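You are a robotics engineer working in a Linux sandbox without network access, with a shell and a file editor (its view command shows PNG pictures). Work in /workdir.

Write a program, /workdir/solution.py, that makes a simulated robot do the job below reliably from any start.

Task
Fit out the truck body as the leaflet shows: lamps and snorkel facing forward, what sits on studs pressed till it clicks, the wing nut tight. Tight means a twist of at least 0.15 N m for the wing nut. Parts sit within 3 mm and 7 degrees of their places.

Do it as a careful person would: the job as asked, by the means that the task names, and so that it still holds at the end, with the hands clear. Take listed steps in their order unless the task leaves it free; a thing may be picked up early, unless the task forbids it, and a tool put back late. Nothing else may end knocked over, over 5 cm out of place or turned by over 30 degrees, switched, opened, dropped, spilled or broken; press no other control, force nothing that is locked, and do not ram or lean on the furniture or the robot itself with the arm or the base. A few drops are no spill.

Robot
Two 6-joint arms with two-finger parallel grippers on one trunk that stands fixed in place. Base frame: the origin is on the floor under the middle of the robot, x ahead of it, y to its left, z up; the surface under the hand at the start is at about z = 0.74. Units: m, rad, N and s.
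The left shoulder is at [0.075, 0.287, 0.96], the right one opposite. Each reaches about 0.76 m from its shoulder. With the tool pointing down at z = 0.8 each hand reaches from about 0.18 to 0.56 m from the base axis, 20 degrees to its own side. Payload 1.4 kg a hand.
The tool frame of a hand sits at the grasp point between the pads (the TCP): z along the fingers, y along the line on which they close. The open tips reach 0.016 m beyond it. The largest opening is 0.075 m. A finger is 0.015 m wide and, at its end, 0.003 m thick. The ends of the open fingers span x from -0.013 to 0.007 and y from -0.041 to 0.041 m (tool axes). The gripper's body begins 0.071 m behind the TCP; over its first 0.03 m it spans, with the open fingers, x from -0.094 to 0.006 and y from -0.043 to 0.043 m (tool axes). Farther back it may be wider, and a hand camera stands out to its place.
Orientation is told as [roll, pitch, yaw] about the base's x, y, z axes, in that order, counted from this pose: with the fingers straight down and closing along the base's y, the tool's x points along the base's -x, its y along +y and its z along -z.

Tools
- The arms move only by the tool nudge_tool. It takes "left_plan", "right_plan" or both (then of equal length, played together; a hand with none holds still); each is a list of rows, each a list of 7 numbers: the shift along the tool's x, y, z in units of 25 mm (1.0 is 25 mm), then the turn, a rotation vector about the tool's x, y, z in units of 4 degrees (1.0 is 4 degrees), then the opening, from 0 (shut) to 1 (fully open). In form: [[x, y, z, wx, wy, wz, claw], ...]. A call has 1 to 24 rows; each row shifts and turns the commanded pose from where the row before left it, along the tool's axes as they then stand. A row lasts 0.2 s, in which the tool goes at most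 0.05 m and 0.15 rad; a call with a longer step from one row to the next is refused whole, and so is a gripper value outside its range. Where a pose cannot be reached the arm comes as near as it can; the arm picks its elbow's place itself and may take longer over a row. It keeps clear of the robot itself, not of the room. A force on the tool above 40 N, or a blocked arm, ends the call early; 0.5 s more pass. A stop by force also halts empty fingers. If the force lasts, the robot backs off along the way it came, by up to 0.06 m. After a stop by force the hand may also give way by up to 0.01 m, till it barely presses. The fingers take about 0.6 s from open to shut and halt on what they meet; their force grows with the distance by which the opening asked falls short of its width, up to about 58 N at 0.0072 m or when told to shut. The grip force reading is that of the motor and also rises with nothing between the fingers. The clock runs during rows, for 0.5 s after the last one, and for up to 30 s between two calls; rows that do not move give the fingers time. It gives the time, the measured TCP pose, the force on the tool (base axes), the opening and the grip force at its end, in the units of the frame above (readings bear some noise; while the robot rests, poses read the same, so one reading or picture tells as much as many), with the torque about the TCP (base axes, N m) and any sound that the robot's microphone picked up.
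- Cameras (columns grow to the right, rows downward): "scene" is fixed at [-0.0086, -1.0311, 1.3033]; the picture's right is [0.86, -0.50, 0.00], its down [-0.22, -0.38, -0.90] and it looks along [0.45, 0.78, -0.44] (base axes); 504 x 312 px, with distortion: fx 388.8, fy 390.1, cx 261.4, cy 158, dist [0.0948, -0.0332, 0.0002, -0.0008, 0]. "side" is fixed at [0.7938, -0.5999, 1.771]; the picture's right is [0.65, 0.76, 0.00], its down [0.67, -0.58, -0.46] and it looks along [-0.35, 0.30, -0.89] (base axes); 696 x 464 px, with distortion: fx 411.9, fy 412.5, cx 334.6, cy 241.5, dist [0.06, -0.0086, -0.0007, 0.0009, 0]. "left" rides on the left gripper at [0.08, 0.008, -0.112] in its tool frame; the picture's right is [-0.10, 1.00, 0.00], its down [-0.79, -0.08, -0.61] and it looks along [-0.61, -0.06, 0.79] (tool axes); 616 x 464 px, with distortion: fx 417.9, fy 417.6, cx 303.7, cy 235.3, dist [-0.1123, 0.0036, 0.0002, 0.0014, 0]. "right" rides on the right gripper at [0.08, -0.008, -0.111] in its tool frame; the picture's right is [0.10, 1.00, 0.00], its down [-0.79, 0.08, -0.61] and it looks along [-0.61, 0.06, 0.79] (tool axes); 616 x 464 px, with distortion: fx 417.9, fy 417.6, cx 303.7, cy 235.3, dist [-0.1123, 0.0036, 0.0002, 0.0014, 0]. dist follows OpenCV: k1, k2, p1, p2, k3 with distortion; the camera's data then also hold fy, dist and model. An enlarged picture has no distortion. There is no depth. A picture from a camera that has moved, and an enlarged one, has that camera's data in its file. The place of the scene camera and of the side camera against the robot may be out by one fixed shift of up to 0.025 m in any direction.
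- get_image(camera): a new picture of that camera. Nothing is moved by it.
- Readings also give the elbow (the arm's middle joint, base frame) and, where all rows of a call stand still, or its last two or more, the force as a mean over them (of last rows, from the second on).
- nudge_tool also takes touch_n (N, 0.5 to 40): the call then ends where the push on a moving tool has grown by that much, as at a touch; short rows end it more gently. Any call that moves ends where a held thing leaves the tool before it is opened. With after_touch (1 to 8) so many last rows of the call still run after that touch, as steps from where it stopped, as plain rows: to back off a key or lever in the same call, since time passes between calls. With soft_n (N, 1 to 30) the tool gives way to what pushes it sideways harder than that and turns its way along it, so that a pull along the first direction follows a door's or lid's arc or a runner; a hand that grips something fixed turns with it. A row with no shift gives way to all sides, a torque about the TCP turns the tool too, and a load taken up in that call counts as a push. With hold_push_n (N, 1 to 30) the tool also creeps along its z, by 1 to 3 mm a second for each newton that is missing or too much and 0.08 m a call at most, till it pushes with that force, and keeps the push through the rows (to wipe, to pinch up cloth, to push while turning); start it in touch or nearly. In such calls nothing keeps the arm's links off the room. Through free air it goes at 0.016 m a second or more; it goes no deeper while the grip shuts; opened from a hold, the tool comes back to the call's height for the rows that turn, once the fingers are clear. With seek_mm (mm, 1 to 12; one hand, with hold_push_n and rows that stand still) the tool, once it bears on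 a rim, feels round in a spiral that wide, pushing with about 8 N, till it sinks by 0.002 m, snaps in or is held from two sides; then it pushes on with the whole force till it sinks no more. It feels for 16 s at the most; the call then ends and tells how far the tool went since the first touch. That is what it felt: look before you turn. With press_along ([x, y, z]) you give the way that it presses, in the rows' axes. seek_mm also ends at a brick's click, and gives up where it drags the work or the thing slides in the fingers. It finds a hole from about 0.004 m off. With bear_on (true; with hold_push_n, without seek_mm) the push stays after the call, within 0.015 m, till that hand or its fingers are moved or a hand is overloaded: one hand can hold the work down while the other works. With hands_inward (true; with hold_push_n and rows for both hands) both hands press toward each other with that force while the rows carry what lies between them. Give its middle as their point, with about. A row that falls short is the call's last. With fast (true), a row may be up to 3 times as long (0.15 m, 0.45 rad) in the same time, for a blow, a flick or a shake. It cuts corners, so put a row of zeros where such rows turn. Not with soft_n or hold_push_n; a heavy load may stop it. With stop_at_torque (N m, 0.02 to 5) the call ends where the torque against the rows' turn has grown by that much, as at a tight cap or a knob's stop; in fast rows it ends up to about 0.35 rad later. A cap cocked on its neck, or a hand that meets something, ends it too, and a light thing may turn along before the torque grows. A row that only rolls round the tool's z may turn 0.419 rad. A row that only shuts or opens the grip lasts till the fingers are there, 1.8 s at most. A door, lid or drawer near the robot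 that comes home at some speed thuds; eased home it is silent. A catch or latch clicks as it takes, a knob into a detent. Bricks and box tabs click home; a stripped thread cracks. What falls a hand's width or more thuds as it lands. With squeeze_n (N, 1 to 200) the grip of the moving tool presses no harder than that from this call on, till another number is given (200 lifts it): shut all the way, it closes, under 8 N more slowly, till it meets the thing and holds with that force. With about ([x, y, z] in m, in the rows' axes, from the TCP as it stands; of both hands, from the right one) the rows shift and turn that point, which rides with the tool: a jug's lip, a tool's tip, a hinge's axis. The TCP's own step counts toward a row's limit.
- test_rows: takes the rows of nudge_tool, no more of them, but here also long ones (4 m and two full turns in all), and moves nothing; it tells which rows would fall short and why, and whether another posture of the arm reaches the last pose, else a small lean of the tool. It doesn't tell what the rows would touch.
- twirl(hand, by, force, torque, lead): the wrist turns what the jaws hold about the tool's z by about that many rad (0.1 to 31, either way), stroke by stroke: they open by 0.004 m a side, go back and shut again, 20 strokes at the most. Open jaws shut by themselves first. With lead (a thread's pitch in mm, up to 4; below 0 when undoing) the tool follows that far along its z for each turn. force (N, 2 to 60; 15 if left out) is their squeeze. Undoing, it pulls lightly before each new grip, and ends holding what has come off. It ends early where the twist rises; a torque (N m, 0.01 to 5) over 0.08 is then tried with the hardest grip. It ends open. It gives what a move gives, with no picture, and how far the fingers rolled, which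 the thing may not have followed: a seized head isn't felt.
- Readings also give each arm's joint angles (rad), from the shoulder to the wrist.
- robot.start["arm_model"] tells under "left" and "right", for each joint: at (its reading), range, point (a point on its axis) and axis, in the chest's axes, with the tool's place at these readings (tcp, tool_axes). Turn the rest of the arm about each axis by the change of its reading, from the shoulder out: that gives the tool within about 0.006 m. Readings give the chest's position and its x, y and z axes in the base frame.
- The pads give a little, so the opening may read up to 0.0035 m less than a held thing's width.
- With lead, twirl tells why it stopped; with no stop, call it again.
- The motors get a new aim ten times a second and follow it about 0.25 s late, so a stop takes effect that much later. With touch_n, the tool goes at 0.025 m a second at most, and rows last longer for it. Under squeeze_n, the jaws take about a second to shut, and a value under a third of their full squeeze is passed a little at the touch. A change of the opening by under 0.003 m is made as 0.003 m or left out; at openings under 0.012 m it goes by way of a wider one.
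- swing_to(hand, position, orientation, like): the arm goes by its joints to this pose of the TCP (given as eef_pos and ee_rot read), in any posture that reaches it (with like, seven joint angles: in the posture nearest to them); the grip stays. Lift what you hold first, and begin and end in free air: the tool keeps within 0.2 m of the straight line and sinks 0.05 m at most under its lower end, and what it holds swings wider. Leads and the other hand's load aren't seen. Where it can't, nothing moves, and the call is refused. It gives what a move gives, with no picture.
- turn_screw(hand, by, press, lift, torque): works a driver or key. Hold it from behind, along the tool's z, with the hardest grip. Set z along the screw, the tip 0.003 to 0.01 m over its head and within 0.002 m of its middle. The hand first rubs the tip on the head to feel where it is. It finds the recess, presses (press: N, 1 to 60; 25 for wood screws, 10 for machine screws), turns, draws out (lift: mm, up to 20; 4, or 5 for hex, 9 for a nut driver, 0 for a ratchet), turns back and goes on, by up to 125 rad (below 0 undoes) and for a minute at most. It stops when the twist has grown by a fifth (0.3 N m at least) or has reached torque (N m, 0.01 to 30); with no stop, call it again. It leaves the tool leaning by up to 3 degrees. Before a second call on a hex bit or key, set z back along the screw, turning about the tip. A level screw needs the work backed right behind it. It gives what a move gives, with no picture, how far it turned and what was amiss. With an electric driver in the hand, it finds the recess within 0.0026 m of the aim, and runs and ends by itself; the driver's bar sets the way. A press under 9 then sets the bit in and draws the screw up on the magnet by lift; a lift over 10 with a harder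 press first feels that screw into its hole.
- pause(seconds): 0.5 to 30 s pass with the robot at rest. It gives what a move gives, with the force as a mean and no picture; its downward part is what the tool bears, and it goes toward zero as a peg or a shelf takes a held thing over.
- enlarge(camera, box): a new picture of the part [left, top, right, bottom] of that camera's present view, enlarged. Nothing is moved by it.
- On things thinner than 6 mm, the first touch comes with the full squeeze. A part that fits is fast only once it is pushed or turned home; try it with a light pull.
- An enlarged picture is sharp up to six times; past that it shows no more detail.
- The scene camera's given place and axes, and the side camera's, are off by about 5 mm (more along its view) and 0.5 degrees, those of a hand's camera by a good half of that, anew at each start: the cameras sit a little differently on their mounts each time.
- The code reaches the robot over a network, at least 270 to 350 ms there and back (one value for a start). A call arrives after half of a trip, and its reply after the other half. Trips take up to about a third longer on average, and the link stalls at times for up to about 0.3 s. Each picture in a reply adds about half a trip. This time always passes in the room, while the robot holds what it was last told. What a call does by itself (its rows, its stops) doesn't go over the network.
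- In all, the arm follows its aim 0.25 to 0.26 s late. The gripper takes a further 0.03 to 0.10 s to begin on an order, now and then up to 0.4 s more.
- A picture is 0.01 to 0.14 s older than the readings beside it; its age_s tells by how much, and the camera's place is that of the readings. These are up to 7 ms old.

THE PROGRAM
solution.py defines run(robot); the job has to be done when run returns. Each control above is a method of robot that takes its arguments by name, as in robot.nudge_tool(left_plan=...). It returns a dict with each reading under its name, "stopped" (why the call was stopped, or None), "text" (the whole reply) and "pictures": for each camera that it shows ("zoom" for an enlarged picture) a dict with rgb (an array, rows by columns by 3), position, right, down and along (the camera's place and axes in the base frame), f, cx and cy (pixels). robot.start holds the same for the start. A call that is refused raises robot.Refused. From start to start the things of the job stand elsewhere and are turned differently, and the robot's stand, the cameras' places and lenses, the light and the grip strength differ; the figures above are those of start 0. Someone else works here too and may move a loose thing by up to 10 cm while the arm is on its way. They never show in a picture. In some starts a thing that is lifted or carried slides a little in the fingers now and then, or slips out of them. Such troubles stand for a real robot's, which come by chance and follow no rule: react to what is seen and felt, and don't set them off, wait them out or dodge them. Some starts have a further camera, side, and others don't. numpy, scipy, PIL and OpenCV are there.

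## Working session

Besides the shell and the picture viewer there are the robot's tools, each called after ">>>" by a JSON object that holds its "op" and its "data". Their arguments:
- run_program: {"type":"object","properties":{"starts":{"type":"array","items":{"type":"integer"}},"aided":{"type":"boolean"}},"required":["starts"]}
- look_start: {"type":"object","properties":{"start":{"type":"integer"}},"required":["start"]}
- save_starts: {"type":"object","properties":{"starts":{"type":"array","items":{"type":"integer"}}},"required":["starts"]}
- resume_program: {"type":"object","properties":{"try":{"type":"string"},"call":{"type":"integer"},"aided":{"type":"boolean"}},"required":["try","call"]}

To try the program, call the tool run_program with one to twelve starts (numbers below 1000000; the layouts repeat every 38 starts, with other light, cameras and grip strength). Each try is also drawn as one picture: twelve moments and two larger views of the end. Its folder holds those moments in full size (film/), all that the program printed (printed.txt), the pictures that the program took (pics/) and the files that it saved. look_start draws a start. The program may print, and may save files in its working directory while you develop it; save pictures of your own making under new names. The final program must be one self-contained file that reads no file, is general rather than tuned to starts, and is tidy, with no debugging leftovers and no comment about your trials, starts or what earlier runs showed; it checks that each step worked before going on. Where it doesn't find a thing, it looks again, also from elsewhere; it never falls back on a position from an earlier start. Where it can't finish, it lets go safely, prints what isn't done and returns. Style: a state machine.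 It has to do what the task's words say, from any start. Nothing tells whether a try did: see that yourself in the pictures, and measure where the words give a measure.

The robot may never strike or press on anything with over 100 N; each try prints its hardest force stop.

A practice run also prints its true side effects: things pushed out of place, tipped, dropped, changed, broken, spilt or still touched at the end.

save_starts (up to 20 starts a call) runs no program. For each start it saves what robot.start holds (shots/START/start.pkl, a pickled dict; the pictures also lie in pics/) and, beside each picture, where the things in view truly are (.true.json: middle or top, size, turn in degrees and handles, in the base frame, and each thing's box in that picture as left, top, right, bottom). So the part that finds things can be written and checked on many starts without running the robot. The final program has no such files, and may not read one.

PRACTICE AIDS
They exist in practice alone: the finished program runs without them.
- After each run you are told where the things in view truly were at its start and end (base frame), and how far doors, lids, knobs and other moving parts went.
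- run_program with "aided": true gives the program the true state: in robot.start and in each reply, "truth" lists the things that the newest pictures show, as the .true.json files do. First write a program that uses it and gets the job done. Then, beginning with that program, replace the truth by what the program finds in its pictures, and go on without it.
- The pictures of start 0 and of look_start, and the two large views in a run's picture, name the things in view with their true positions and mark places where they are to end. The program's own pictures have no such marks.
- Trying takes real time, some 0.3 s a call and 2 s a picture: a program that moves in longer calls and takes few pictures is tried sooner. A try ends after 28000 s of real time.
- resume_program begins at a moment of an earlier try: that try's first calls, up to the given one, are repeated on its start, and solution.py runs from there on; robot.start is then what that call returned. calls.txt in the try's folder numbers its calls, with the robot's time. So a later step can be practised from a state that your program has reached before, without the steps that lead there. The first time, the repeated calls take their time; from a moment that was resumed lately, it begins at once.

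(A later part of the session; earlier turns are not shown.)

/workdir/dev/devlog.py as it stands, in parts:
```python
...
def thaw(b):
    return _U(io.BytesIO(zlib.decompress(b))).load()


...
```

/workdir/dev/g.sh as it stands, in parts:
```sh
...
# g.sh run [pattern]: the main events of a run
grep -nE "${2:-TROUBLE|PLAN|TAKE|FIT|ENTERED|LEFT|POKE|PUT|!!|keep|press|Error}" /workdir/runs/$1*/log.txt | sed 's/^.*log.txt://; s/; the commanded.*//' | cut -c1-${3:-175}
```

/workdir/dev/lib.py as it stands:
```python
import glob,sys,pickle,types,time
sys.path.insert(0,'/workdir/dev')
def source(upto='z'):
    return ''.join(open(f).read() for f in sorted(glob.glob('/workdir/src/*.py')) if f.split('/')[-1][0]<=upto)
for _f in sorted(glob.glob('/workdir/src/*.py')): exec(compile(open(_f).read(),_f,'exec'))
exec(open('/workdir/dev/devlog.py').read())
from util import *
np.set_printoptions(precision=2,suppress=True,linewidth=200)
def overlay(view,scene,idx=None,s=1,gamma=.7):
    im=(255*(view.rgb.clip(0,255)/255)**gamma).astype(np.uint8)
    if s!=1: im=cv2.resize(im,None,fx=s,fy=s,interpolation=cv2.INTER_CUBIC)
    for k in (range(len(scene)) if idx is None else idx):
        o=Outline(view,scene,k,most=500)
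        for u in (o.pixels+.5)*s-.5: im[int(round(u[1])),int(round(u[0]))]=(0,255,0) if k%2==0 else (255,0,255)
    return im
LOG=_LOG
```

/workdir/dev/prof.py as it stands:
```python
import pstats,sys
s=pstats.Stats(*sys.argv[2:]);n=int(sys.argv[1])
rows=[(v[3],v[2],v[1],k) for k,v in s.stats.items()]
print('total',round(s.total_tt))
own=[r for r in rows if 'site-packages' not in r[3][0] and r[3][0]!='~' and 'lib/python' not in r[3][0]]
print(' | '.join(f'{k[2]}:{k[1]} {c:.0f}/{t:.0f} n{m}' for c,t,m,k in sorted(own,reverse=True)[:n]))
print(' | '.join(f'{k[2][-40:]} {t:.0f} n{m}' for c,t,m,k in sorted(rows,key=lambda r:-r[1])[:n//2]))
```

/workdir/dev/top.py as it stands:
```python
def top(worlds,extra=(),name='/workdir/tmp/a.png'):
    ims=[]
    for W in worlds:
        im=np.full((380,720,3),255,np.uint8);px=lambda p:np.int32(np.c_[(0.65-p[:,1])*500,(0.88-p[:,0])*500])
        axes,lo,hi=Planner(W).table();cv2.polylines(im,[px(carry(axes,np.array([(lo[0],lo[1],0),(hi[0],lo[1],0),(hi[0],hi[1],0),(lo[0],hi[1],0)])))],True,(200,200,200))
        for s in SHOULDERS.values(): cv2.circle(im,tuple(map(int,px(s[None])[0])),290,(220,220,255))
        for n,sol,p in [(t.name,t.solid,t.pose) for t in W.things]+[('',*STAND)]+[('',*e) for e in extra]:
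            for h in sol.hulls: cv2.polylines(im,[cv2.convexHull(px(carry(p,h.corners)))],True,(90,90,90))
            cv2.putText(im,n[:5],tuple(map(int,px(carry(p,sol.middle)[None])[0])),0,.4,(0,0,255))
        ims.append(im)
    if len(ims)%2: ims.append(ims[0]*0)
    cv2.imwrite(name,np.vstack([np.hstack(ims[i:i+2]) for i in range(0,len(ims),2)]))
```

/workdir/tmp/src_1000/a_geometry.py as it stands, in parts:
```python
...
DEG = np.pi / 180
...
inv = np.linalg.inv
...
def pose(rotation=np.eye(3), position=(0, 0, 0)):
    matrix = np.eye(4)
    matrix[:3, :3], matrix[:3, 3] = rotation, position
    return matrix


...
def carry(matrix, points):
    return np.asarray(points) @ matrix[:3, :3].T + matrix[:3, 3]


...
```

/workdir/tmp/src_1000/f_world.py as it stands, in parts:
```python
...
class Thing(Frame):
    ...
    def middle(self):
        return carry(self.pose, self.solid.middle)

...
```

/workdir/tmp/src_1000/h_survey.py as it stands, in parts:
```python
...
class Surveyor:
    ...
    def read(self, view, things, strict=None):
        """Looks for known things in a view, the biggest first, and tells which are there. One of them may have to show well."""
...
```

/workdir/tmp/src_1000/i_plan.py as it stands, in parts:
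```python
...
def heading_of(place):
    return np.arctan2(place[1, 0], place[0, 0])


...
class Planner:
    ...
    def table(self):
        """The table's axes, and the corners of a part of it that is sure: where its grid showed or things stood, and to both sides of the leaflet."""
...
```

>>> {"op": "run_program", "data": {"starts": [3,4,8,15,22,30], "aided": true}}

```text
start 3: the program ran to its end; ended at 4148 s after 1663 calls; force stops 2, the hardest at 40 N; side effects: none; picture: runs/054_start3/film.png
truly, at the start (base frame, m): truck body middle [0.522, -0.151, 0.818], turned -90.0 degrees; fuel can middle [0.306, 0.279, 0.763], turned -63.0 degrees; water can middle [0.345, 0.048, 0.763], turned -92.0 degrees; model extinguisher middle [0.472, 0.157, 0.763], turned -132.0 degrees; spare tyre middle [0.636, 0.164, 0.757], turned 92.0 degrees; roof rack middle [0.638, -0.564, 0.756], turned -149.0 degrees; spot lamp middle [0.398, -0.28, 0.747], turned 80.0 degrees; spot lamp middle [0.38, -0.349, 0.747], turned 36.0 degrees; spot lamp middle [0.367, -0.425, 0.747], turned 158.0 degrees; spot lamp middle [0.311, -0.382, 0.747], turned 138.0 degrees; recovery board middle [0.307, -0.091, 0.756], turned -102.0 degrees; recovery board middle [0.356, -0.101, 0.756], turned -102.0 degrees; cargo case middle [0.32, -0.261, 0.754], turned 99.0 degrees; snorkel middle [0.478, -0.459, 0.748], turned 33.0 degrees; winch middle [0.436, -0.652, 0.751], turned 124.0 degrees; bull bar middle [0.295, -0.579, 0.748], turned 160.0 degrees
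truly, at the end (base frame, m): truck body middle [0.514, -0.149, 0.818], turned -89.0 degrees; fuel can middle [0.459, 0.057, 0.827], turned -89.0 degrees; water can middle [0.46, 0.036, 0.827], turned -89.0 degrees; model extinguisher middle [0.46, 0.007, 0.827], turned 154.0 degrees; spare tyre middle [0.549, 0.007, 0.821], turned 65.0 degrees; roof rack middle [0.513, -0.142, 0.906], turned -89.0 degrees; spot lamp middle [0.571, -0.2, 0.916], turned -88.0 degrees; spot lamp middle [0.533, -0.201, 0.916], turned -89.0 degrees; spot lamp middle [0.457, -0.202, 0.916], turned -89.0 degrees; spot lamp middle [0.495, -0.202, 0.916], turned -88.0 degrees; recovery board middle [0.466, -0.132, 0.905], turned -89.0 degrees; recovery board middle [0.56, -0.131, 0.905], turned -89.0 degrees; cargo case middle [0.513, -0.131, 0.915], turned -90.0 degrees; snorkel middle [0.435, -0.248, 0.864], turned -90.0 degrees; winch middle [0.517, -0.376, 0.79], turned -89.0 degrees; bull bar middle [0.517, -0.376, 0.814], turned -89.0 degrees
Everything is fitted.
t 4147.9 cpu 1070 pics 591 fitted 17 failures 6.0

start 4: the program ran to its end; ended at 3541 s after 1067 calls; force stops 0; side effects: spot lamp on the floor; extinguisher on the floor; picture: runs/054_start4/film.png
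truly, at the start (base frame, m): truck body middle [0.572, -0.151, 0.818], turned -90.0 degrees; fuel can middle [0.573, 0.159, 0.763], turned -16.0 degrees; water can middle [0.345, 0.249, 0.763], turned -143.0 degrees; model extinguisher middle [0.409, -0.118, 0.763], turned 166.0 degrees; spare tyre middle [0.688, 0.203, 0.757], turned 9.0 degrees; roof rack middle [0.679, -0.53, 0.756], turned -53.0 degrees; spot lamp middle [0.379, -0.058, 0.747], turned 16.0 degrees; spot lamp middle [0.72, -0.352, 0.747], turned 27.0 degrees; spot lamp middle [0.344, -0.437, 0.747], turned -12.0 degrees; spot lamp middle [0.4, -0.337, 0.747], turned -16.0 degrees; recovery board middle [0.362, 0.021, 0.756], turned -75.0 degrees; recovery board middle [0.41, 0.034, 0.756], turned -75.0 degrees; cargo case middle [0.374, -0.238, 0.754], turned 175.0 degrees; snorkel middle [0.422, -0.445, 0.748], turned 92.0 degrees; winch middle [0.516, -0.518, 0.751], turned -85.0 degrees; bull bar middle [0.354, -0.571, 0.748], turned 176.0 degrees
truly, at the end (base frame, m): truck body middle [0.432, -0.146, 0.818], turned -90.0 degrees; fuel can middle [0.573, 0.159, 0.763], turned -16.0 degrees; water can middle [0.345, 0.249, 0.763], turned -143.0 degrees; model extinguisher middle [0.285, -0.417, 0.007], turned 74.0 degrees; spare tyre middle [0.688, 0.203, 0.757], turned 9.0 degrees; roof rack middle [0.432, -0.139, 0.906], turned -90.0 degrees; spot lamp middle [0.45, -0.198, 0.916], turned -90.0 degrees; spot lamp middle [0.412, -0.198, 0.916], turned -92.0 degrees; spot lamp middle [0.488, -0.198, 0.916], turned -89.0 degrees; spot lamp middle [0.53, -0.55, 0.007], turned 112.0 degrees; recovery board middle [0.479, -0.129, 0.905], turned 89.0 degrees; recovery board middle [0.385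, -0.128, 0.905], turned -91.0 degrees; cargo case middle [0.511, -0.45, 0.754], turned 53.0 degrees; snorkel middle [0.422, -0.445, 0.748], turned 92.0 degrees; winch middle [0.516, -0.518, 0.751], turned -85.0 degrees; bull bar middle [0.354, -0.571, 0.748], turned 176.0 degrees
t 3540.3 cpu 1637 pics 479 fitted 6 failures 8.0

start 8: the program ran to its end; ended at 2763 s after 1139 calls; force stops 0; side effects: none; picture: runs/054_start8/film.png
truly, at the start (base frame, m): truck body middle [0.518, 0.011, 0.818], turned -87.0 degrees; fuel can middle [0.297, 0.216, 0.763], turned 176.0 degrees; water can middle [0.288, 0.433, 0.763], turned -111.0 degrees; model extinguisher middle [0.262, -0.018, 0.763], turned 5.0 degrees; spare tyre middle [0.419, 0.442, 0.757], turned -130.0 degrees; roof rack middle [0.53, -0.454, 0.756], turned 4.0 degrees; spot lamp middle [0.353, -0.003, 0.747], turned -27.0 degrees; spot lamp middle [0.391, -0.308, 0.747], turned 72.0 degrees; spot lamp middle [0.363, -0.216, 0.747], turned -4.0 degrees; spot lamp middle [0.347, -0.393, 0.747], turned 104.0 degrees; recovery board middle [0.259, 0.118, 0.756], turned -81.0 degrees; recovery board middle [0.309, 0.126, 0.756], turned -81.0 degrees; cargo case middle [0.34, -0.088, 0.754], turned -47.0 degrees; snorkel middle [0.564, -0.307, 0.748], turned -136.0 degrees; winch middle [0.326, -0.271, 0.751], turned 143.0 degrees; bull bar middle [0.362, -0.552, 0.748], turned -53.0 degrees
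truly, at the end (base frame, m): truck body middle [0.503, -0.007, 0.818], turned -88.0 degrees; fuel can middle [0.443, 0.199, 0.827], turned 92.0 degrees; water can middle [0.444, 0.177, 0.827], turned -88.0 degrees; model extinguisher middle [0.445, 0.149, 0.827], turned 73.0 degrees; spare tyre middle [0.535, 0.151, 0.821], turned -151.0 degrees; roof rack middle [0.503, 0.001, 0.906], turned -88.0 degrees; spot lamp middle [0.562, -0.056, 0.916], turned -87.0 degrees; spot lamp middle [0.486, -0.059, 0.916], turned -87.0 degrees; spot lamp middle [0.448, -0.061, 0.916], turned -87.0 degrees; spot lamp middle [0.524, -0.058, 0.916], turned -87.0 degrees; recovery board middle [0.455, 0.01, 0.905], turned -88.0 degrees; recovery board middle [0.309, 0.126, 0.756], turned -81.0 degrees; cargo case middle [0.502, 0.011, 0.915], turned -88.0 degrees; snorkel middle [0.427, -0.107, 0.864], turned -88.0 degrees; winch middle [0.512, -0.233, 0.79], turned -88.0 degrees; bull bar middle [0.512, -0.233, 0.814], turned -88.0 degrees
Not fitted: board
t 2763.0 cpu 524 pics 361 fitted 16 failures 6.5

start 15: the program ran to its end; ended at 5366 s after 2178 calls; force stops 0; side effects: none; picture: runs/054_start15/film.png
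truly, at the start (base frame, m): truck body middle [0.532, -0.03, 0.818], turned 98.0 degrees; fuel can middle [0.219, 0.44, 0.763], turned 132.0 degrees; water can middle [0.209, 0.151, 0.763], turned 27.0 degrees; model extinguisher middle [0.441, 0.293, 0.763], turned 122.0 degrees; spare tyre middle [0.443, 0.4, 0.757], turned -177.0 degrees; roof rack middle [0.641, -0.405, 0.756], turned -171.0 degrees; spot lamp middle [0.316, -0.159, 0.747], turned 9.0 degrees; spot lamp middle [0.294, -0.243, 0.747], turned 96.0 degrees; spot lamp middle [0.315, -0.094, 0.747], turned 30.0 degrees; spot lamp middle [0.213, -0.047, 0.747], turned 73.0 degrees; recovery board middle [0.315, 0.022, 0.756], turned -89.0 degrees; recovery board middle [0.365, 0.022, 0.756], turned -89.0 degrees; cargo case middle [0.245, 0.065, 0.754], turned -121.0 degrees; snorkel middle [0.274, -0.299, 0.748], turned 72.0 degrees; winch middle [0.367, -0.235, 0.751], turned 158.0 degrees; bull bar middle [0.337, -0.461, 0.748], turned 123.0 degrees
truly, at the end (base frame, m): truck body middle [0.473, 0.24, 0.818], turned 91.0 degrees; fuel can middle [0.528, 0.034, 0.827], turned 91.0 degrees; water can middle [0.528, 0.056, 0.827], turned 91.0 degrees; model extinguisher middle [0.527, 0.084, 0.827], turned -24.0 degrees; spare tyre middle [0.277, 0.324, 0.764], turned -156.0 degrees; roof rack middle [0.473, 0.233, 0.906], turned 91.0 degrees; spot lamp middle [0.491, 0.292, 0.916], turned 90.0 degrees; spot lamp middle [0.453, 0.292, 0.916], turned 90.0 degrees; spot lamp middle [0.415, 0.291, 0.916], turned 91.0 degrees; spot lamp middle [0.529, 0.293, 0.916], turned 90.0 degrees; recovery board middle [0.426, 0.222, 0.905], turned 91.0 degrees; recovery board middle [0.52, 0.223,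 0.905], turned 91.0 degrees; cargo case middle [0.473, 0.222, 0.915], turned -89.0 degrees; snorkel middle [0.551, 0.338, 0.864], turned 90.0 degrees; winch middle [0.47, 0.467, 0.79], turned 91.0 degrees; bull bar middle [0.47, 0.467, 0.814], turned 91.0 degrees
t 5364.5 cpu 1045 pics 766 fitted 15 failures 8.5

start 22: the program ran to its end; ended at 3813 s after 1094 calls; force stops 0; side effects: roof case on the floor; winch on the floor; picture: runs/054_start22/film.png
truly, at the start (base frame, m): truck body middle [0.531, -0.138, 0.818], turned -91.0 degrees; fuel can middle [0.398, 0.193, 0.763], turned 134.0 degrees; water can middle [0.662, 0.214, 0.763], turned -7.0 degrees; model extinguisher middle [0.461, 0.279, 0.763], turned 8.0 degrees; spare tyre middle [0.559, 0.216, 0.757], turned 6.0 degrees; roof rack middle [0.535, -0.512, 0.756], turned -175.0 degrees; spot lamp middle [0.309, -0.212, 0.747], turned -34.0 degrees; spot lamp middle [0.383, 0.096, 0.747], turned -172.0 degrees; spot lamp middle [0.268, -0.432, 0.747], turned -59.0 degrees; spot lamp middle [0.682, -0.367, 0.747], turned 46.0 degrees; recovery board middle [0.32, 0.005, 0.756], turned -103.0 degrees; recovery board middle [0.369, -0.007, 0.756], turned -103.0 degrees; cargo case middle [0.351, -0.393, 0.754], turned 58.0 degrees; snorkel middle [0.272, -0.34, 0.747], turned -114.0 degrees; winch middle [0.35, -0.271, 0.751], turned 139.0 degrees; bull bar middle [0.361, -0.53, 0.748], turned -175.0 degrees
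truly, at the end (base frame, m): truck body middle [0.504, -0.238, 0.818], turned -91.0 degrees; fuel can middle [0.398, 0.193, 0.763], turned 134.0 degrees; water can middle [0.662, 0.214, 0.763], turned -7.0 degrees; model extinguisher middle [0.461, 0.279, 0.763], turned 8.0 degrees; spare tyre middle [0.559, 0.216, 0.757], turned 6.0 degrees; roof rack middle [0.436, -0.227, 0.901], turned -87.0 degrees; spot lamp middle [0.309, -0.212, 0.747], turned -34.0 degrees; spot lamp middle [0.374, 0.086, 0.749], turned 78.0 degrees; spot lamp middle [0.271, -0.429, 0.747], turned -59.0 degrees; spot lamp middle [0.682, -0.367, 0.747], turned 46.0 degrees; recovery board middle [0.32, 0.005, 0.756], turned -103.0 degrees; recovery board middle [0.369, -0.007, 0.756], turned -103.0 degrees; cargo case middle [0.018, -0.447, 0.014], turned -48.0 degrees; snorkel middle [0.272, -0.34, 0.747], turned -114.0 degrees; bull bar middle [0.265, -0.593, 0.778], turned -171.0 degrees; cool box middle [0.347, 0.392, 0.758], turned 141.0 degrees
t 3778.9 cpu 1797 pics 521 fitted 0 failures 9.0

start 30: the program ran to its end; ended at 3433 s after 1509 calls; force stops 0; side effects: none; picture: runs/054_start30/film.png
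truly, at the start (base frame, m): truck body middle [0.528, -0.2, 0.818], turned -96.0 degrees; fuel can middle [0.354, 0.207, 0.763], turned 148.0 degrees; water can middle [0.399, 0.126, 0.763], turned -116.0 degrees; model extinguisher middle [0.368, -0.329, 0.763], turned -53.0 degrees; spare tyre middle [0.652, 0.174, 0.757], turned -179.0 degrees; roof rack middle [0.619, -0.572, 0.756], turned -89.0 degrees; spot lamp middle [0.314, -0.415, 0.747], turned 144.0 degrees; spot lamp middle [0.296, -0.215, 0.747], turned 63.0 degrees; spot lamp middle [0.469, -0.625, 0.747], turned -96.0 degrees; spot lamp middle [0.415, -0.678, 0.747], turned 46.0 degrees; recovery board middle [0.315, -0.052, 0.756], turned -90.0 degrees; recovery board middle [0.365, -0.053, 0.756], turned -90.0 degrees; cargo case middle [0.307, -0.329, 0.754], turned 1.0 degrees; snorkel middle [0.357, -0.192, 0.748], turned -22.0 degrees; winch middle [0.454, -0.495, 0.751], turned 139.0 degrees; bull bar middle [0.333, -0.59, 0.748], turned 26.0 degrees
truly, at the end (base frame, m): truck body middle [0.5, -0.184, 0.818], turned -96.0 degrees; fuel can middle [0.47, 0.028, 0.827], turned 84.0 degrees; water can middle [0.468, 0.006, 0.827], turned -96.0 degrees; model extinguisher middle [0.465, -0.022, 0.827], turned 7.0 degrees; spare tyre middle [0.554, -0.033, 0.821], turned 151.0 degrees; roof rack middle [0.501, -0.176, 0.906], turned -96.0 degrees; spot lamp middle [0.438, -0.229, 0.916], turned -96.0 degrees; spot lamp middle [0.551, -0.241, 0.916], turned -96.0 degrees; spot lamp middle [0.513, -0.237, 0.916], turned -96.0 degrees; spot lamp middle [0.475, -0.233, 0.916], turned -97.0 degrees; recovery board middle [0.548, -0.171, 0.905], turned 84.0 degrees; recovery board middle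 [0.455, -0.161, 0.905], turned -97.0 degrees; cargo case middle [0.502, -0.166, 0.915], turned 84.0 degrees; snorkel middle [0.41, -0.271, 0.864], turned -96.0 degrees; winch middle [0.475, -0.409, 0.79], turned -97.0 degrees; bull bar middle [0.475, -0.409, 0.814], turned 84.0 degrees
Everything is fitted.
t 3432.9 cpu 531 pics 451 fitted 17 failures 2.5
```

```bash
cd /workdir; ls -d runs/054*; for s in 3 4 8 15 22 30; do echo == $s; grep -nE "TROUBLE|!!.*(force|blocked|left|thud)" runs/054_start$s/log.txt | sed 's/; the commanded.*//' | cut -c1-170 | head -24; grep "== keep" runs/054_start$s/log.txt | sed -n '1p;$p'; done; head -1 runs/054_start3/log.txt
```

```text
runs/054_start15
runs/054_start22
runs/054_start3
runs/054_start30
runs/054_start4
runs/054_start8
== 3
733: 917.2 TROUBLE put_down the board is not where it was
888:1089.4 TROUBLE fetch the fingers missed the bull bar
905:1112.1 TROUBLE fetch the bull bar is not where it was
1383:1730.5 TROUBLE check the rack does not sit in its place
1839:2249.9   !! nudge_tool stopped in row 4 (right hand): the force on the tool passed its limit at 40 N (the readings are from after the stop)
2816:3307.8 TROUBLE fetch the fingers missed the nut
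2828:3319.8 TROUBLE fetch the nut is not where it was
2877:3385.0   !! nudge_tool stopped in row 1 (left hand): the force on the tool passed its limit at 40 N (the readings are from after the stop)
2913:3440.7 TROUBLE fetch the fingers missed the nut
2926:3453.5 TROUBLE fetch the nut is not where it was
 761.0 == keep 174 0  wall 1396 cpu 546 span [-0.14 -0.88 0.46 0.40]
4134.1 == keep 1660 17  wall 3712 cpu 1071 span [-0.15 -0.89 0.46 0.40]
== 4
493: 577.1 TROUBLE fetch the fingers missed the pallet
617: 754.6   !! nudge_tool None ['heard: thud']
622: 757.2 TROUBLE put_down the extinguisher is not where it was
843: 952.3   !! nudge_tool None ['heard: thud, thud']
848: 954.9 TROUBLE put_down the lamp is not where it was
1555:1871.7 TROUBLE choose no lamp was found
1687:1990.2 TROUBLE fetch the lamp is not where it was
1849:2173.7 TROUBLE choose no lamp was found
2010:2425.1 TROUBLE choose no lamp was found
2185:2681.5 TROUBLE choose no lamp was found
2346:2871.8 TROUBLE fetch the lamp is not where it was
2526:3094.1 TROUBLE choose no lamp was found
 402.2 == keep 100 0  wall 767 cpu 252 span [-0.05 -0.87 0.53 0.40]
3540.3 == keep 1067 6  wall 3758 cpu 1638 span [-0.06 -0.89 0.53 0.40]
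== 8
307: 441.0 TROUBLE fetch the rack is not where it was
764:1079.1 TROUBLE choose no way to move the board was found
768:1079.1 TROUBLE choose no way to move the board was found
772:1079.1 TROUBLE choose no way to move the board was found
776:1079.1 TROUBLE choose no way to move the board was found
780:1079.1 TROUBLE choose no way to move the board was found
784:1079.1 TROUBLE choose no way to move the board was found
1787:2297.2   !! nudge_tool stopped in row 18 (left hand): the torque grew by the amount asked
1885:2593.3   !! nudge_tool stopped in row 6 (left hand): the held thing left the tool
 221.0 == keep 48 0  wall 581 cpu 186 span [-0.13 -0.63 0.26 0.01]
2753.8 == keep 1136 16  wall 2518 cpu 525 span [-0.15 -0.70 0.45 0.57]
== 15
806: 836.7 TROUBLE check the rack does not sit in its place
1635:1796.5 TROUBLE fetch the case is not where it was
2090:2378.2 TROUBLE fit the left arm does not get where it should
2239:2529.1 TROUBLE fit the truck is not where it was
2531:2867.6 TROUBLE check the bull bar is not where it was
3059:3414.4 TROUBLE fit the left arm does not get where it should
3653:4108.8 TROUBLE fit the left arm cannot reach that far
3797:4291.2 TROUBLE fit the truck is not where it was
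3994:4492.1 TROUBLE fit the left arm does not get where it should
4163:4684.2 TROUBLE fit the left arm cannot reach that far
4507:5049.7 TROUBLE fetch the tyre is not where it was
 404.1 == keep 109 0  wall 716 cpu 230 span [-0.20 -0.68 0.42 0.60]
5364.5 == keep 2178 15  wall 3987 cpu 1046 span [-0.20 -0.69 0.43 0.60]
== 22
309: 451.9   !! nudge_tool None ['heard: thud, thud']
315: 451.9 TROUBLE put_down the case is not where it was
481: 572.6 TROUBLE fetch the board is not where it was
659: 774.0   !! nudge_tool None ['heard: thud, thud, thud']
665: 774.0 TROUBLE put_down the winch is not where it was
885:1041.1 TROUBLE fetch the fingers missed the lamp
1155:1361.5 TROUBLE fit the truck is not where it was
1534:1843.9 TROUBLE check the rack did not click
1891:2234.5 TROUBLE check the rack did not click
2230:2638.1 TROUBLE check the rack did not click
2509:2884.8 TROUBLE check the rack did not click
2715:3053.2 TROUBLE fetch the lamp is not where it was
2888:3184.7 TROUBLE tow the fingers missed the truck
3133:3360.7 TROUBLE fetch the rack is not where it was
 375.8 == keep 72 0  wall 906 cpu 326 span [-0.09 -0.73 0.29 0.48]
3778.9 == keep 1094 0  wall 4007 cpu 1798 span [-0.10 -0.80 0.56 0.50]
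== 30
324: 418.8 TROUBLE fetch the snorkel is not where it was
457: 622.5 TROUBLE fetch the right arm does not get where it should
1965:2524.4 TROUBLE fetch the right arm does not get where it should
 181.0 == keep 44 0  wall 545 cpu 178 span [-0.14 -0.68 0.07 0.34]
3420.0 == keep 1506 17  wall 2793 cpu 532 span [-0.15 -0.84 0.46 0.46]
   0.0 {'OPENBLAS_NUM_THREADS': '1', 'OMP_NUM_THREADS': '1'} 2 1798364412.86
```

```bash
cd /workdir; python dev/prof.py 45 runs/054_start3/run.prof runs/054_start30/run.prof runs/054_start8/run.prof | cut -c1-130
```

```text
total 2125
run:2799 2125/0 n3 | take_in:2062 1172/0 n53 | discover:1992 1127/0 n53 | identify:1907 1086/1 n215 | search:640 1047/19 n11999 | 
 numpy._core._multiarray_umath.c_einsum> 523 n86957 | cast 169 n205165 | contrasts 109 n84051 | ethod 'reduce' of 'numpy.ufunc' ob
```

```bash
cd /workdir; cat dev/prof.py; python dev/prof.py 45 runs/054_start3/run.prof runs/054_start30/run.prof runs/054_start8/run.prof | fold -w 200; for s in 4 22; do grep -nE "PUT|thud|== keep" runs/054_start$s/log.txt | head -24 | cut -c1-140; done
```

```text
import pstats,sys
s=pstats.Stats(*sys.argv[2:]);n=int(sys.argv[1])
rows=[(v[3],v[2],v[1],k) for k,v in s.stats.items()]
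print('total',round(s.total_tt))
print(' | '.join(f'{k[2]}:{k[1]} {c:.0f}/{t:.0f} n{m}' for c,t,m,k in sorted(own,reverse=True)[:n]))
print(' | '.join(f'{k[2][-40:]} {t:.0f} n{m}' for c,t,m,k in sorted(rows,key=lambda r:-r[1])[:n//2]))
total 2125
run:2799 2125/0 n3 | take_in:2062 1172/0 n53 | discover:1992 1127/0 n53 | identify:1907 1086/1 n215 | search:640 1047/19 n11999 | survey:2832 907/0 n3 | survey:2087 907/0 n3 | contrasts:607 892/109 n8
4051 | scan:2044 826/0 n9 | watch:2447 580/0 n1156 | look:1869 580/0 n1156 | see:1533 457/1 n3841 | read:1858 444/0 n1185 | __init__:539 394/32 n43075 | __init__:666 373/14 n5541 | cast:511 333/41 n47
248 | search:2961 301/0 n18 | search:2080 301/0 n6 | sees:2450 279/0 n716 | <genexpr>:1547 272/0 n6751 | cast:177 261/169 n205165 | fetch:2874 222/0 n106 | choose:2836 197/0 n121 | take:2469 192/0 n11
2 | fit:2890 186/0 n51 | costs:2190 173/21 n16507 | efforts:2208 171/0 n16267 | route:2262 140/3 n112 | bring:2318 106/0 n89 | pixels:473 105/105 n376354 | confirm:2459 103/0 n379 | clearance:969 98/3
0 n131449 | study:2593 93/0 n114 | enter:2680 93/0 n56 | snap:3019 91/8 n1403 | hover:2611 89/0 n56 | berth:2370 87/0 n27 | approach:2601 81/0 n51 | screw:2936 78/0 n3 | screw:2750 78/0 n3 | strain:21
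55 74/6 n33014 | put_down:2884 69/0 n45 | put_down:2557 69/0 n45 | picture:1616 69/0 n1427 | <genexpr>:623 64/3 n778464
 numpy._core._multiarray_umath.c_einsum> 523 n86957 | cast 169 n205165 | contrasts 109 n84051 | ethod 'reduce' of 'numpy.ufunc' objects> 106 n5253772 | pixels 105 n376354 | <remap> 61 n804596 | <Gauss
ianBlur> 42 n12706 | cast 41 n47248 | likeness 35 n73825 | __init__ 32 n43075 | clearance 30 n131449 | __getitem__ 23 n577634 | costs 21 n16507 | placed 21 n117340 | gaps 20 n163275 | search 19 n11999
 | chain 18 n229981 | inv 18 n614091 | od 'decode' of 'ImagingDecoder' objects> 17 n8363 | flatnonzero 17 n3588269 | turns 17 n1460805 | stack 16 n626282
377: 402.2 == keep 100 0  wall 767 cpu 252 span [-0.05 -0.87 0.53 0.40]
407: 458.0 PUT board [0.42 -0.58 0.74] lean 0.53
425: 486.1 == keep 127 0  wall 839 cpu 270 span [-0.06 -0.87 0.53 0.40]
453: 517.0 PUT board [0.33 -0.73 0.74] lean 0.41
468: 550.1 == keep 154 0  wall 877 cpu 276 span [-0.06 -0.87 0.53 0.40]
494: 582.1 == keep 170 0  wall 896 cpu 279 span [-0.06 -0.87 0.53 0.40]
525: 611.7 PUT pallet [0.31 0.34 0.74] lean 15.61
536: 637.6 == keep 196 0  wall 948 cpu 290 span [-0.06 -0.87 0.53 0.40]
560: 667.0 PUT case [0.50 -0.46 0.74] lean 7.68
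576: 694.4 == keep 221 0  wall 984 cpu 295 span [-0.06 -0.87 0.53 0.40]
601: 734.3 PUT extinguisher [0.28 -0.48 0.74] lean 0.55
617: 754.6   !! nudge_tool None ['heard: thud']
762: 841.9 == keep 280 0  wall 1072 cpu 314 span [-0.06 -0.88 0.53 0.40]
791: 882.4 PUT lamp [0.38 0.30 0.75] lean 6.01
804: 907.5 == keep 309 0  wall 1121 cpu 326 span [-0.06 -0.88 0.53 0.40]
831: 932.1 PUT lamp [0.30 -0.68 0.75] lean 14.23
843: 952.3   !! nudge_tool None ['heard: thud, thud']
1062:1253.7 == keep 384 0  wall 1638 cpu 576 span [-0.06 -0.88 0.53 0.40]
1134:1350.9 == keep 424 0  wall 1709 cpu 594 span [-0.06 -0.88 0.53 0.40]
1168:1391.3 PUT rack [0.61 -0.26 0.74] lean 60.71
1183:1416.3 == keep 454 0  wall 1763 cpu 607 span [-0.06 -0.88 0.53 0.40]
1303:1546.7 == keep 526 1  wall 1846 cpu 618 span [-0.06 -0.88 0.53 0.40]
1330:1579.0 PUT lamp [0.52 -0.38 0.75] lean 6.36
1345:1602.8 == keep 551 1  wall 1883 cpu 624 span [-0.06 -0.88 0.53 0.40]
269: 375.8 == keep 72 0  wall 906 cpu 326 span [-0.09 -0.73 0.29 0.48]
296: 428.9 PUT case [0.29 -0.44 0.74] lean 7.40
309: 451.9   !! nudge_tool None ['heard: thud, thud']
460: 549.9 == keep 130 0  wall 1030 cpu 356 span [-0.10 -0.79 0.54 0.48]
618: 676.0 == keep 168 0  wall 1122 cpu 387 span [-0.10 -0.79 0.56 0.50]
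651: 743.4 PUT winch [0.30 -0.56 0.74] lean 27.28
659: 774.0   !! nudge_tool None ['heard: thud, thud, thud']
862: 998.3 == keep 250 0  wall 1501 cpu 549 span [-0.10 -0.79 0.56 0.50]
1115:1313.1 == keep 326 0  wall 1920 cpu 757 span [-0.10 -0.79 0.56 0.50]
1156:1361.5 PUT rack [0.54 -0.51 0.74] lean 15.25
1375:1649.9 == keep 409 0  wall 2289 cpu 952 span [-0.10 -0.80 0.56 0.50]
1724:2053.4 == keep 542 0  wall 2662 cpu 1109 span [-0.10 -0.80 0.56 0.50]
2074:2448.1 == keep 671 0  wall 2997 cpu 1270 span [-0.10 -0.80 0.56 0.50]
2348:2731.0 == keep 781 0  wall 3141 cpu 1311 span [-0.10 -0.80 0.56 0.50]
2654:2975.1 == keep 886 0  wall 3263 cpu 1343 span [-0.10 -0.80 0.56 0.50]
2684:3010.7 PUT bull bar [0.30 -0.59 0.74] lean 51.70
2696:3038.5 == keep 913 0  wall 3302 cpu 1352 span [-0.10 -0.80 0.56 0.50]
2868:3154.6 == keep 949 0  wall 3368 cpu 1379 span [-0.10 -0.80 0.56 0.50]
3041:3279.7 == keep 990 0  wall 3428 cpu 1399 span [-0.10 -0.80 0.56 0.50]
3112:3341.4 == keep 1024 0  wall 3474 cpu 1413 span [-0.10 -0.80 0.56 0.50]
3378:3778.9 == keep 1094 0  wall 4007 cpu 1798 span [-0.10 -0.80 0.56 0.50]
```

```bash
cd /workdir; sed -n 269,316p runs/054_start22/log.txt | cut -c1-190; sed -n 577,622p runs/054_start4/log.txt | grep -v "see " | cut -c1-190; cat dev/chk.py | head -30
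```

```text
 375.8 == keep 72 0  wall 906 cpu 326 span [-0.09 -0.73 0.29 0.48]
 375.8 BERTH [0.51 -0.13] [0.48 -0.16] ['case', 'winch', 'lamp']
 375.8 PLAN case direct inf best 2.01 further 1.92 take 0.03 final 0.33 61
 375.8 TAKE case right (0, 0, 21) [0 1 0] lean 7.51 q [-0.53 0.52 2.17 0.53 1.44 1.62]
 410.5    grid right 0.86 1439.50 13.36
 410.5    see right rack  0.61 57.91 1.98 [0.19 1.70 -1.39 -0.35 0.04 -0.25]
 410.5    see right bull bar  0.61 102.99 14.44 [-3.51 -2.33 -0.53 0.74 -0.56 0.28]
 410.5    see right snorkel  0.86 203.59 2.89 [-0.37 0.89 -0.79 0.45 -0.27 -0.76]
 410.5    see right case  0.25 271.78 6.41 [0.09 0.51 2.58 0.01 -0.10 0.43]
 410.5    -> v065_410_right.jpg
 410.5    see right case wide 0.31 272.78 1.89 [0.10 0.31 0.52 0.49 -0.12 0.70]
 410.5    -> v066_410_right.jpg
 410.5    grid right 0.84 1079.55 3.65
 410.5    see right case wide 0.82 259.50 14.16 [10.52 3.87 -0.11 -0.73 0.11 0.11]
 410.5    -> v067_410_right.jpg
 416.4    see right case wide 0.83 262.63 2.56 [-1.10 -1.49 -0.05 -0.51 0.01 -0.02]
 416.4    -> v068_416_right.jpg
 419.1     trim 2.71 [-4 0 0 -9 -15 -7] [-4 -1 0 -4 -11 -10]
 419.1   settled 1 1.40
 421.8    see right case wide 0.78 260.36 0.80 [-0.48 -0.50 -0.51 -0.26 -0.21 0.09]
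 421.8    -> v069_421_right.jpg
 424.4     trim 1.63 [0 -3 0 0 -4 3] [-2 -1 1 0 -7 3]
 424.4   settled 1 0.84
 426.5   shut 34.20 of 36.00 53.70 [0.33 -0.60 0.66 0.19 0.11 0.21]
 428.9    see right case wide 0.79 221.77 0.71 [0.27 -0.45 -0.14 -0.14 -0.23 0.14]
 428.9    -> v070_428_right.jpg
 428.9   in hand [-0.13 0.21 -0.61 -0.25 0.10 -0.24] [0.52 0.34 0.82 0.58 0.68 0.55]
 428.9 PUT case [0.29 -0.44 0.74] lean 7.40
 434.0    grid right 0.73 1222.48 5.48
 434.0    see right rack  0.68 127.47 20.05 [0.42 4.26 -1.36 -0.17 -0.57 -0.78]
 434.0    see right bull bar  0.68 89.89 8.98 [-1.67 -1.38 -0.15 -0.25 0.01 -0.22]
 434.0    see right snorkel  0.88 13.63 0.00 [-0.03 -0.10 -0.03 0.10 0.00 -0.05]
 434.0    -> v071_434_right.jpg
 434.0    see right case  0.83 195.42 2.94 [-0.51 0.11 -0.18 -0.07 0.21 0.11]
 434.0    -> v072_434_right.jpg
 440.5     trim 3.02 [3 23 10 -40 12 7] [2 1 -0 -0 -0 1]
 442.2     trim 2.99 [2 22 10 -40 12 5] [1 1 -0 -0 -0 2]
 443.9     trim 2.93 [2 21 10 -39 12 2] [-1 -0 1 -0 -2 1]
 443.9   settled 3 2.98
 446.4   landed 12.87 [4.61 -1.19 14.28 -0.03 -2.99 -0.62]
 451.9   !! nudge_tool None ['heard: thud, thud']
 451.9    see right case wide 0.33 270.67 15.88 [-11.14 -2.31 -0.28 -0.30 0.54 0.11]
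 451.9    -> v073_451_right.jpg
 451.9    grid right 0.68 873.68 1.49
 451.9    see right case wide 0.33 272.26 2.78 [-10.71 -2.07 -0.39 -0.04 0.21 -0.17]
 451.9    -> v074_451_right.jpg
 451.9 TROUBLE put_down the case is not where it was
 451.9 scan right [-1.08 0.05 1.78 1.39 1.57 -0.48] 38.80 98.89 ['case']
 694.4 PLAN extinguisher direct inf best 1.81 further 1.70 take 0.06 final 0.12 61
 694.4 TAKE extinguisher right (0, 0, 28) [0 1 0] lean 0.05 q [0.58 0.73 1.68 0.78 1.58 -1.48]
 715.6    grid right 0.78 1000.64 0.94
 715.6    -> v105_715_right.jpg
 715.6    -> v106_715_right.jpg
 719.6    -> v107_719_right.jpg
 722.0     trim 3.96 [0 -3 -5 -4 -8 3] [-2 -1 -2 -5 -8 3]
 723.9     trim 2.14 [0 -5 0 0 -3 -11] [-1 -0 0 -0 -1 -13]
 723.9   settled 2 1.85
 726.5    -> v108_726_right.jpg
 728.9     trim 1.06 [3 0 0 0 2 -10] [2 -0 -0 -0 5 -10]
 730.5     trim 1.01 [0 0 0 0 -5 6] [-2 -0 0 -1 -5 6]
 730.5   settled 2 0.66
 732.1   shut 12.30 of 13.60 57.50 [0.27 -0.17 -0.15 0.26 -0.05 -0.46]
 734.3    -> v109_734_right.jpg
 734.3   in hand [-0.29 -0.52 0.19 0.01 -0.55 0.83] [0.64 0.37 0.87 0.72 0.81 2.26]
 734.3 PUT extinguisher [0.28 -0.48 0.74] lean 0.55
 743.9    grid right 0.58 569.10 0.77
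 743.9    -> v110_743_right.jpg
 743.9    -> v111_743_right.jpg
 743.9    -> v112_743_right.jpg
 749.8   settled 0 0.38
 752.0   landed -2.53 [-5.06 2.28 -2.34 0.92 1.34 0.04]
 754.6   !! nudge_tool None ['heard: thud']
 757.2    -> v113_757_right.jpg
 757.2    -> v114_757_right.jpg
 757.2 TROUBLE put_down the extinguisher is not where it was
"""chk.py run-folder... : compare world.pkl with the layout's truth"""
from lib import *
sys.path.insert(0,'/workdir')
from layouts import truth
NM={'truck body':'truck','fuel can':'fuel can','water can':'water can','model extinguisher':'extinguisher','spare tyre':'tyre','roof rack':'rack','spot lamp':'lamp','recovery board':'board','cargo case':'case','snorkel':'snorkel','winch':'winch','bull bar':'bull bar'}
for d in sys.argv[1:]:
    i=int(d.rstrip('/').split('start')[-1])%38;W=pickle.load(open(d+'/world.pkl','rb'));out=[]
    for t in truth(i):
        n=NM[t['name']];c=[(carry(p,KINDS[n].solid.middle)-t['centre'],p) for m,p in W if m==n]
        if not c: out.append(n+' NONE');continue
        e,p=min(c,key=lambda c:norm(c[0]));ax=1 if abs(p[2,0])>.7 else 0
        yaw=np.arctan2(p[1,ax],p[0,ax])/DEG-90*ax;f=360/KINDS[n].folds
        out.append(f"{n[:5]} {e[0]*1e3:.0f},{e[1]*1e3:.0f},{(yaw-t['yaw']+f/2)%f-f/2:.0f}")
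    print(d,' | '.join(out))
```

View /workdir/runs/054_start4/film.png

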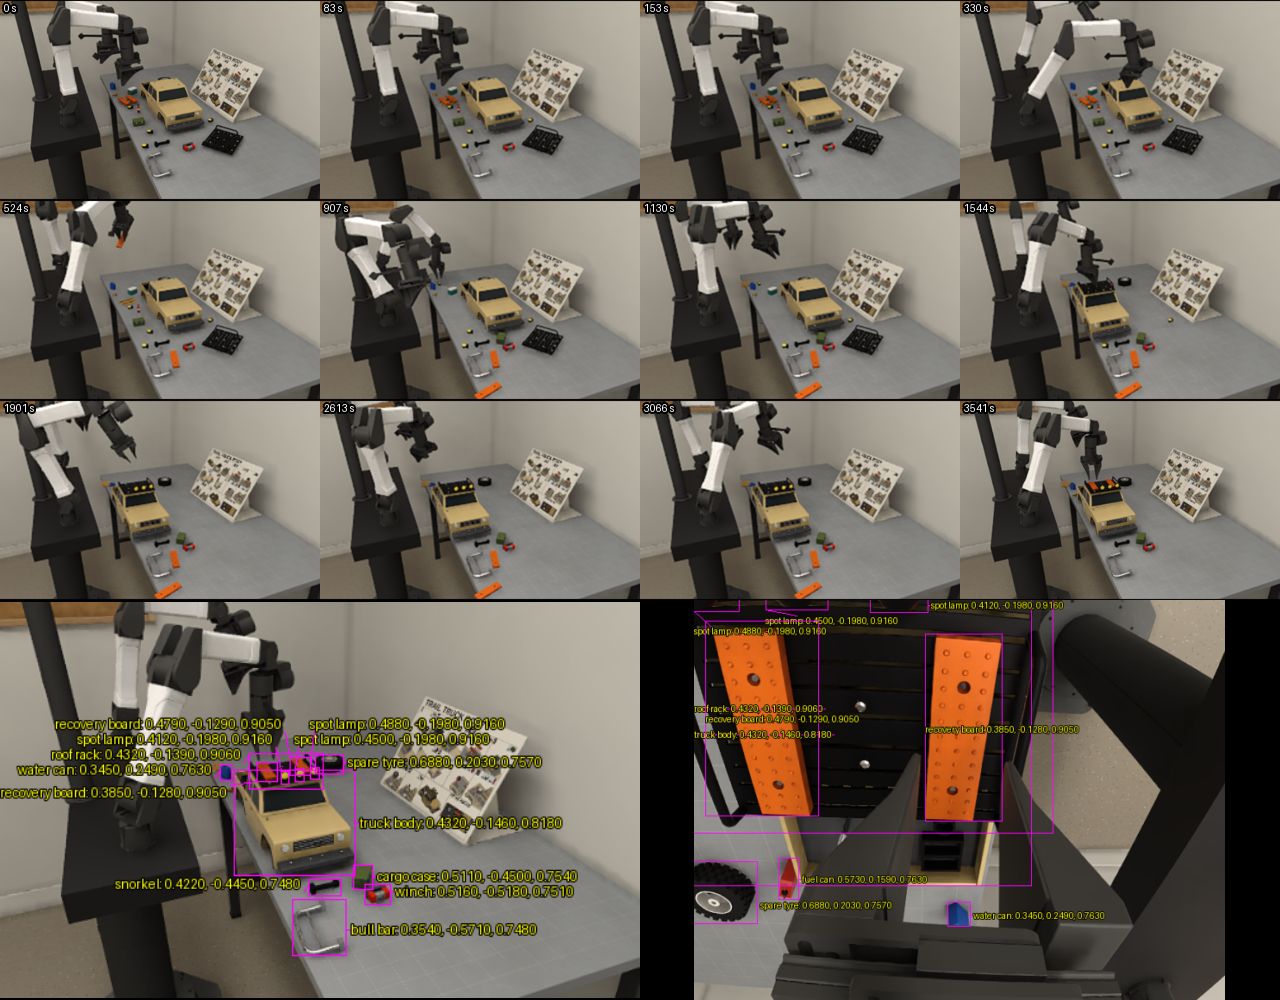

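```bash
cd /workdir; export OMP_NUM_THREADS=1; cat > tmp/t2.py <<'E'
exec(open('/workdir/dev/lib.py').read());exec(open('/workdir/dev/top.py').read())
import glob
ws=[]
for s in (3,4,8,15,22,30):
    f=sorted(glob.glob(f'/workdir/runs/054_start{s}/j*.z'))[0];job,n=thaw(open(f,'rb').read());W=job.world;ws.append(W)
    ax,lo,hi=job.planner.table();print(s,'grid',W.grid.pose[:2,3].round(3),round(heading_of(W.grid.pose)/DEG,1),'lo',lo.round(3),'hi',hi.round(3),'span',W.span.round(2).ravel(),'hands',carry(inv(ax),np.array(W.under_hands))[:,:2].round(3).ravel())
    print('   ',[(t.name,tuple(t.middle[:2].round(2).tolist())) for t in W.things if t.name in('lamp','leaflet')], 'feet',sorted([(round(carry(inv(ax),t.middle)[0],3),t.name) for t in W.things])[:3])
top(ws)
E
python tmp/t2.py; cp tmp/a.png tmp/b.png
```

```text
3 grid [0.44 0.1 ] 0.2 lo [-0.17 -0.88] hi [0.46 0.4 ] span [-0.14 -0.88  0.46  0.4 ] hands [-0.17 -0.06 -0.14 -0.35]
    [('leaflet', (0.8, -0.14)), ('lamp', (0.36, -0.43)), ('lamp', (0.31, -0.38)), ('lamp', (0.37, -0.35)), ('lamp', (0.39, -0.28))] feet [(np.float64(-0.143), 'board'), (np.float64(-0.143), 'fuel can'), (np.float64(-0.139), 'lamp')]
4 grid [0.38 0.09] 0.1 lo [-0.12 -0.87] hi [0.61 0.4 ] span [-0.05 -0.87  0.53  0.4 ] hands [-0.12 -0.01 -0.09 -0.34]
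    [('leaflet', (0.88, -0.21)), ('lamp', (0.36, -0.07)), ('lamp', (0.33, -0.45)), ('lamp', (0.38, -0.35)), ('lamp', (0.7, -0.37))] feet [(np.float64(-0.064), 'nut'), (np.float64(-0.055), 'lamp'), (np.float64(-0.055), 'water can')]
8 grid [0.4  0.05] 0.3 lo [-0.16 -0.66] hi [0.51 0.49] span [-0.13 -0.63  0.26  0.01] hands [-0.08  0.18 -0.14 -0.13]
    [('leaflet', (0.82, -0.02)), ('lamp', (0.36, -0.0)), ('lamp', (0.4, -0.31)), ('lamp', (0.37, -0.21)), ('lamp', (0.35, -0.39))] feet [(np.float64(-0.14), 'board'), (np.float64(-0.137), 'extinguisher'), (np.float64(-0.119), 'nut')]
15 grid [0.4  0.05] 0.1 lo [-0.2  -0.68] hi [0.51 0.6 ] span [-0.2  -0.68  0.42  0.6 ] hands [-0.06  0.17 -0.13 -0.11]
    [('leaflet', (0.77, 0.03)), ('lamp', (0.29, -0.24)), ('lamp', (0.31, -0.16)), ('lamp', (0.31, -0.09)), ('lamp', (0.21, -0.05))] feet [(np.float64(-0.191), 'water can'), (np.float64(-0.187), 'lamp'), (np.float64(-0.181), 'fuel can')]
22 grid [0.38 0.06] 0.3 lo [-0.12 -0.73] hi [0.55 0.53] span [-0.09 -0.73  0.29  0.48] hands [-0.12  0.03 -0.1  -0.23]
    [('leaflet', (0.82, 0.03)), ('lamp', (0.36, 0.1)), ('lamp', (0.34, -0.22)), ('lamp', (0.41, 0.09)), ('lamp', (0.29, -0.21))] feet [(np.float64(-0.091), 'lamp'), (np.float64(-0.079), 'board'), (np.float64(-0.078), 'snorkel')]
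30 grid [0.45 0.  ] -0.1 lo [-0.18 -0.68] hi [0.47 0.44] span [-0.14 -0.68  0.07  0.34] hands [-0.18  0.04 -0.11 -0.27]
    [('leaflet', (0.8, -0.12)), ('lamp', (0.3, -0.21)), ('lamp', (0.42, -0.67)), ('lamp', (0.47, -0.62)), ('lamp', (0.32, -0.41))] feet [(np.float64(-0.154), 'lamp'), (np.float64(-0.143), 'case'), (np.float64(-0.136), 'lamp')]
```

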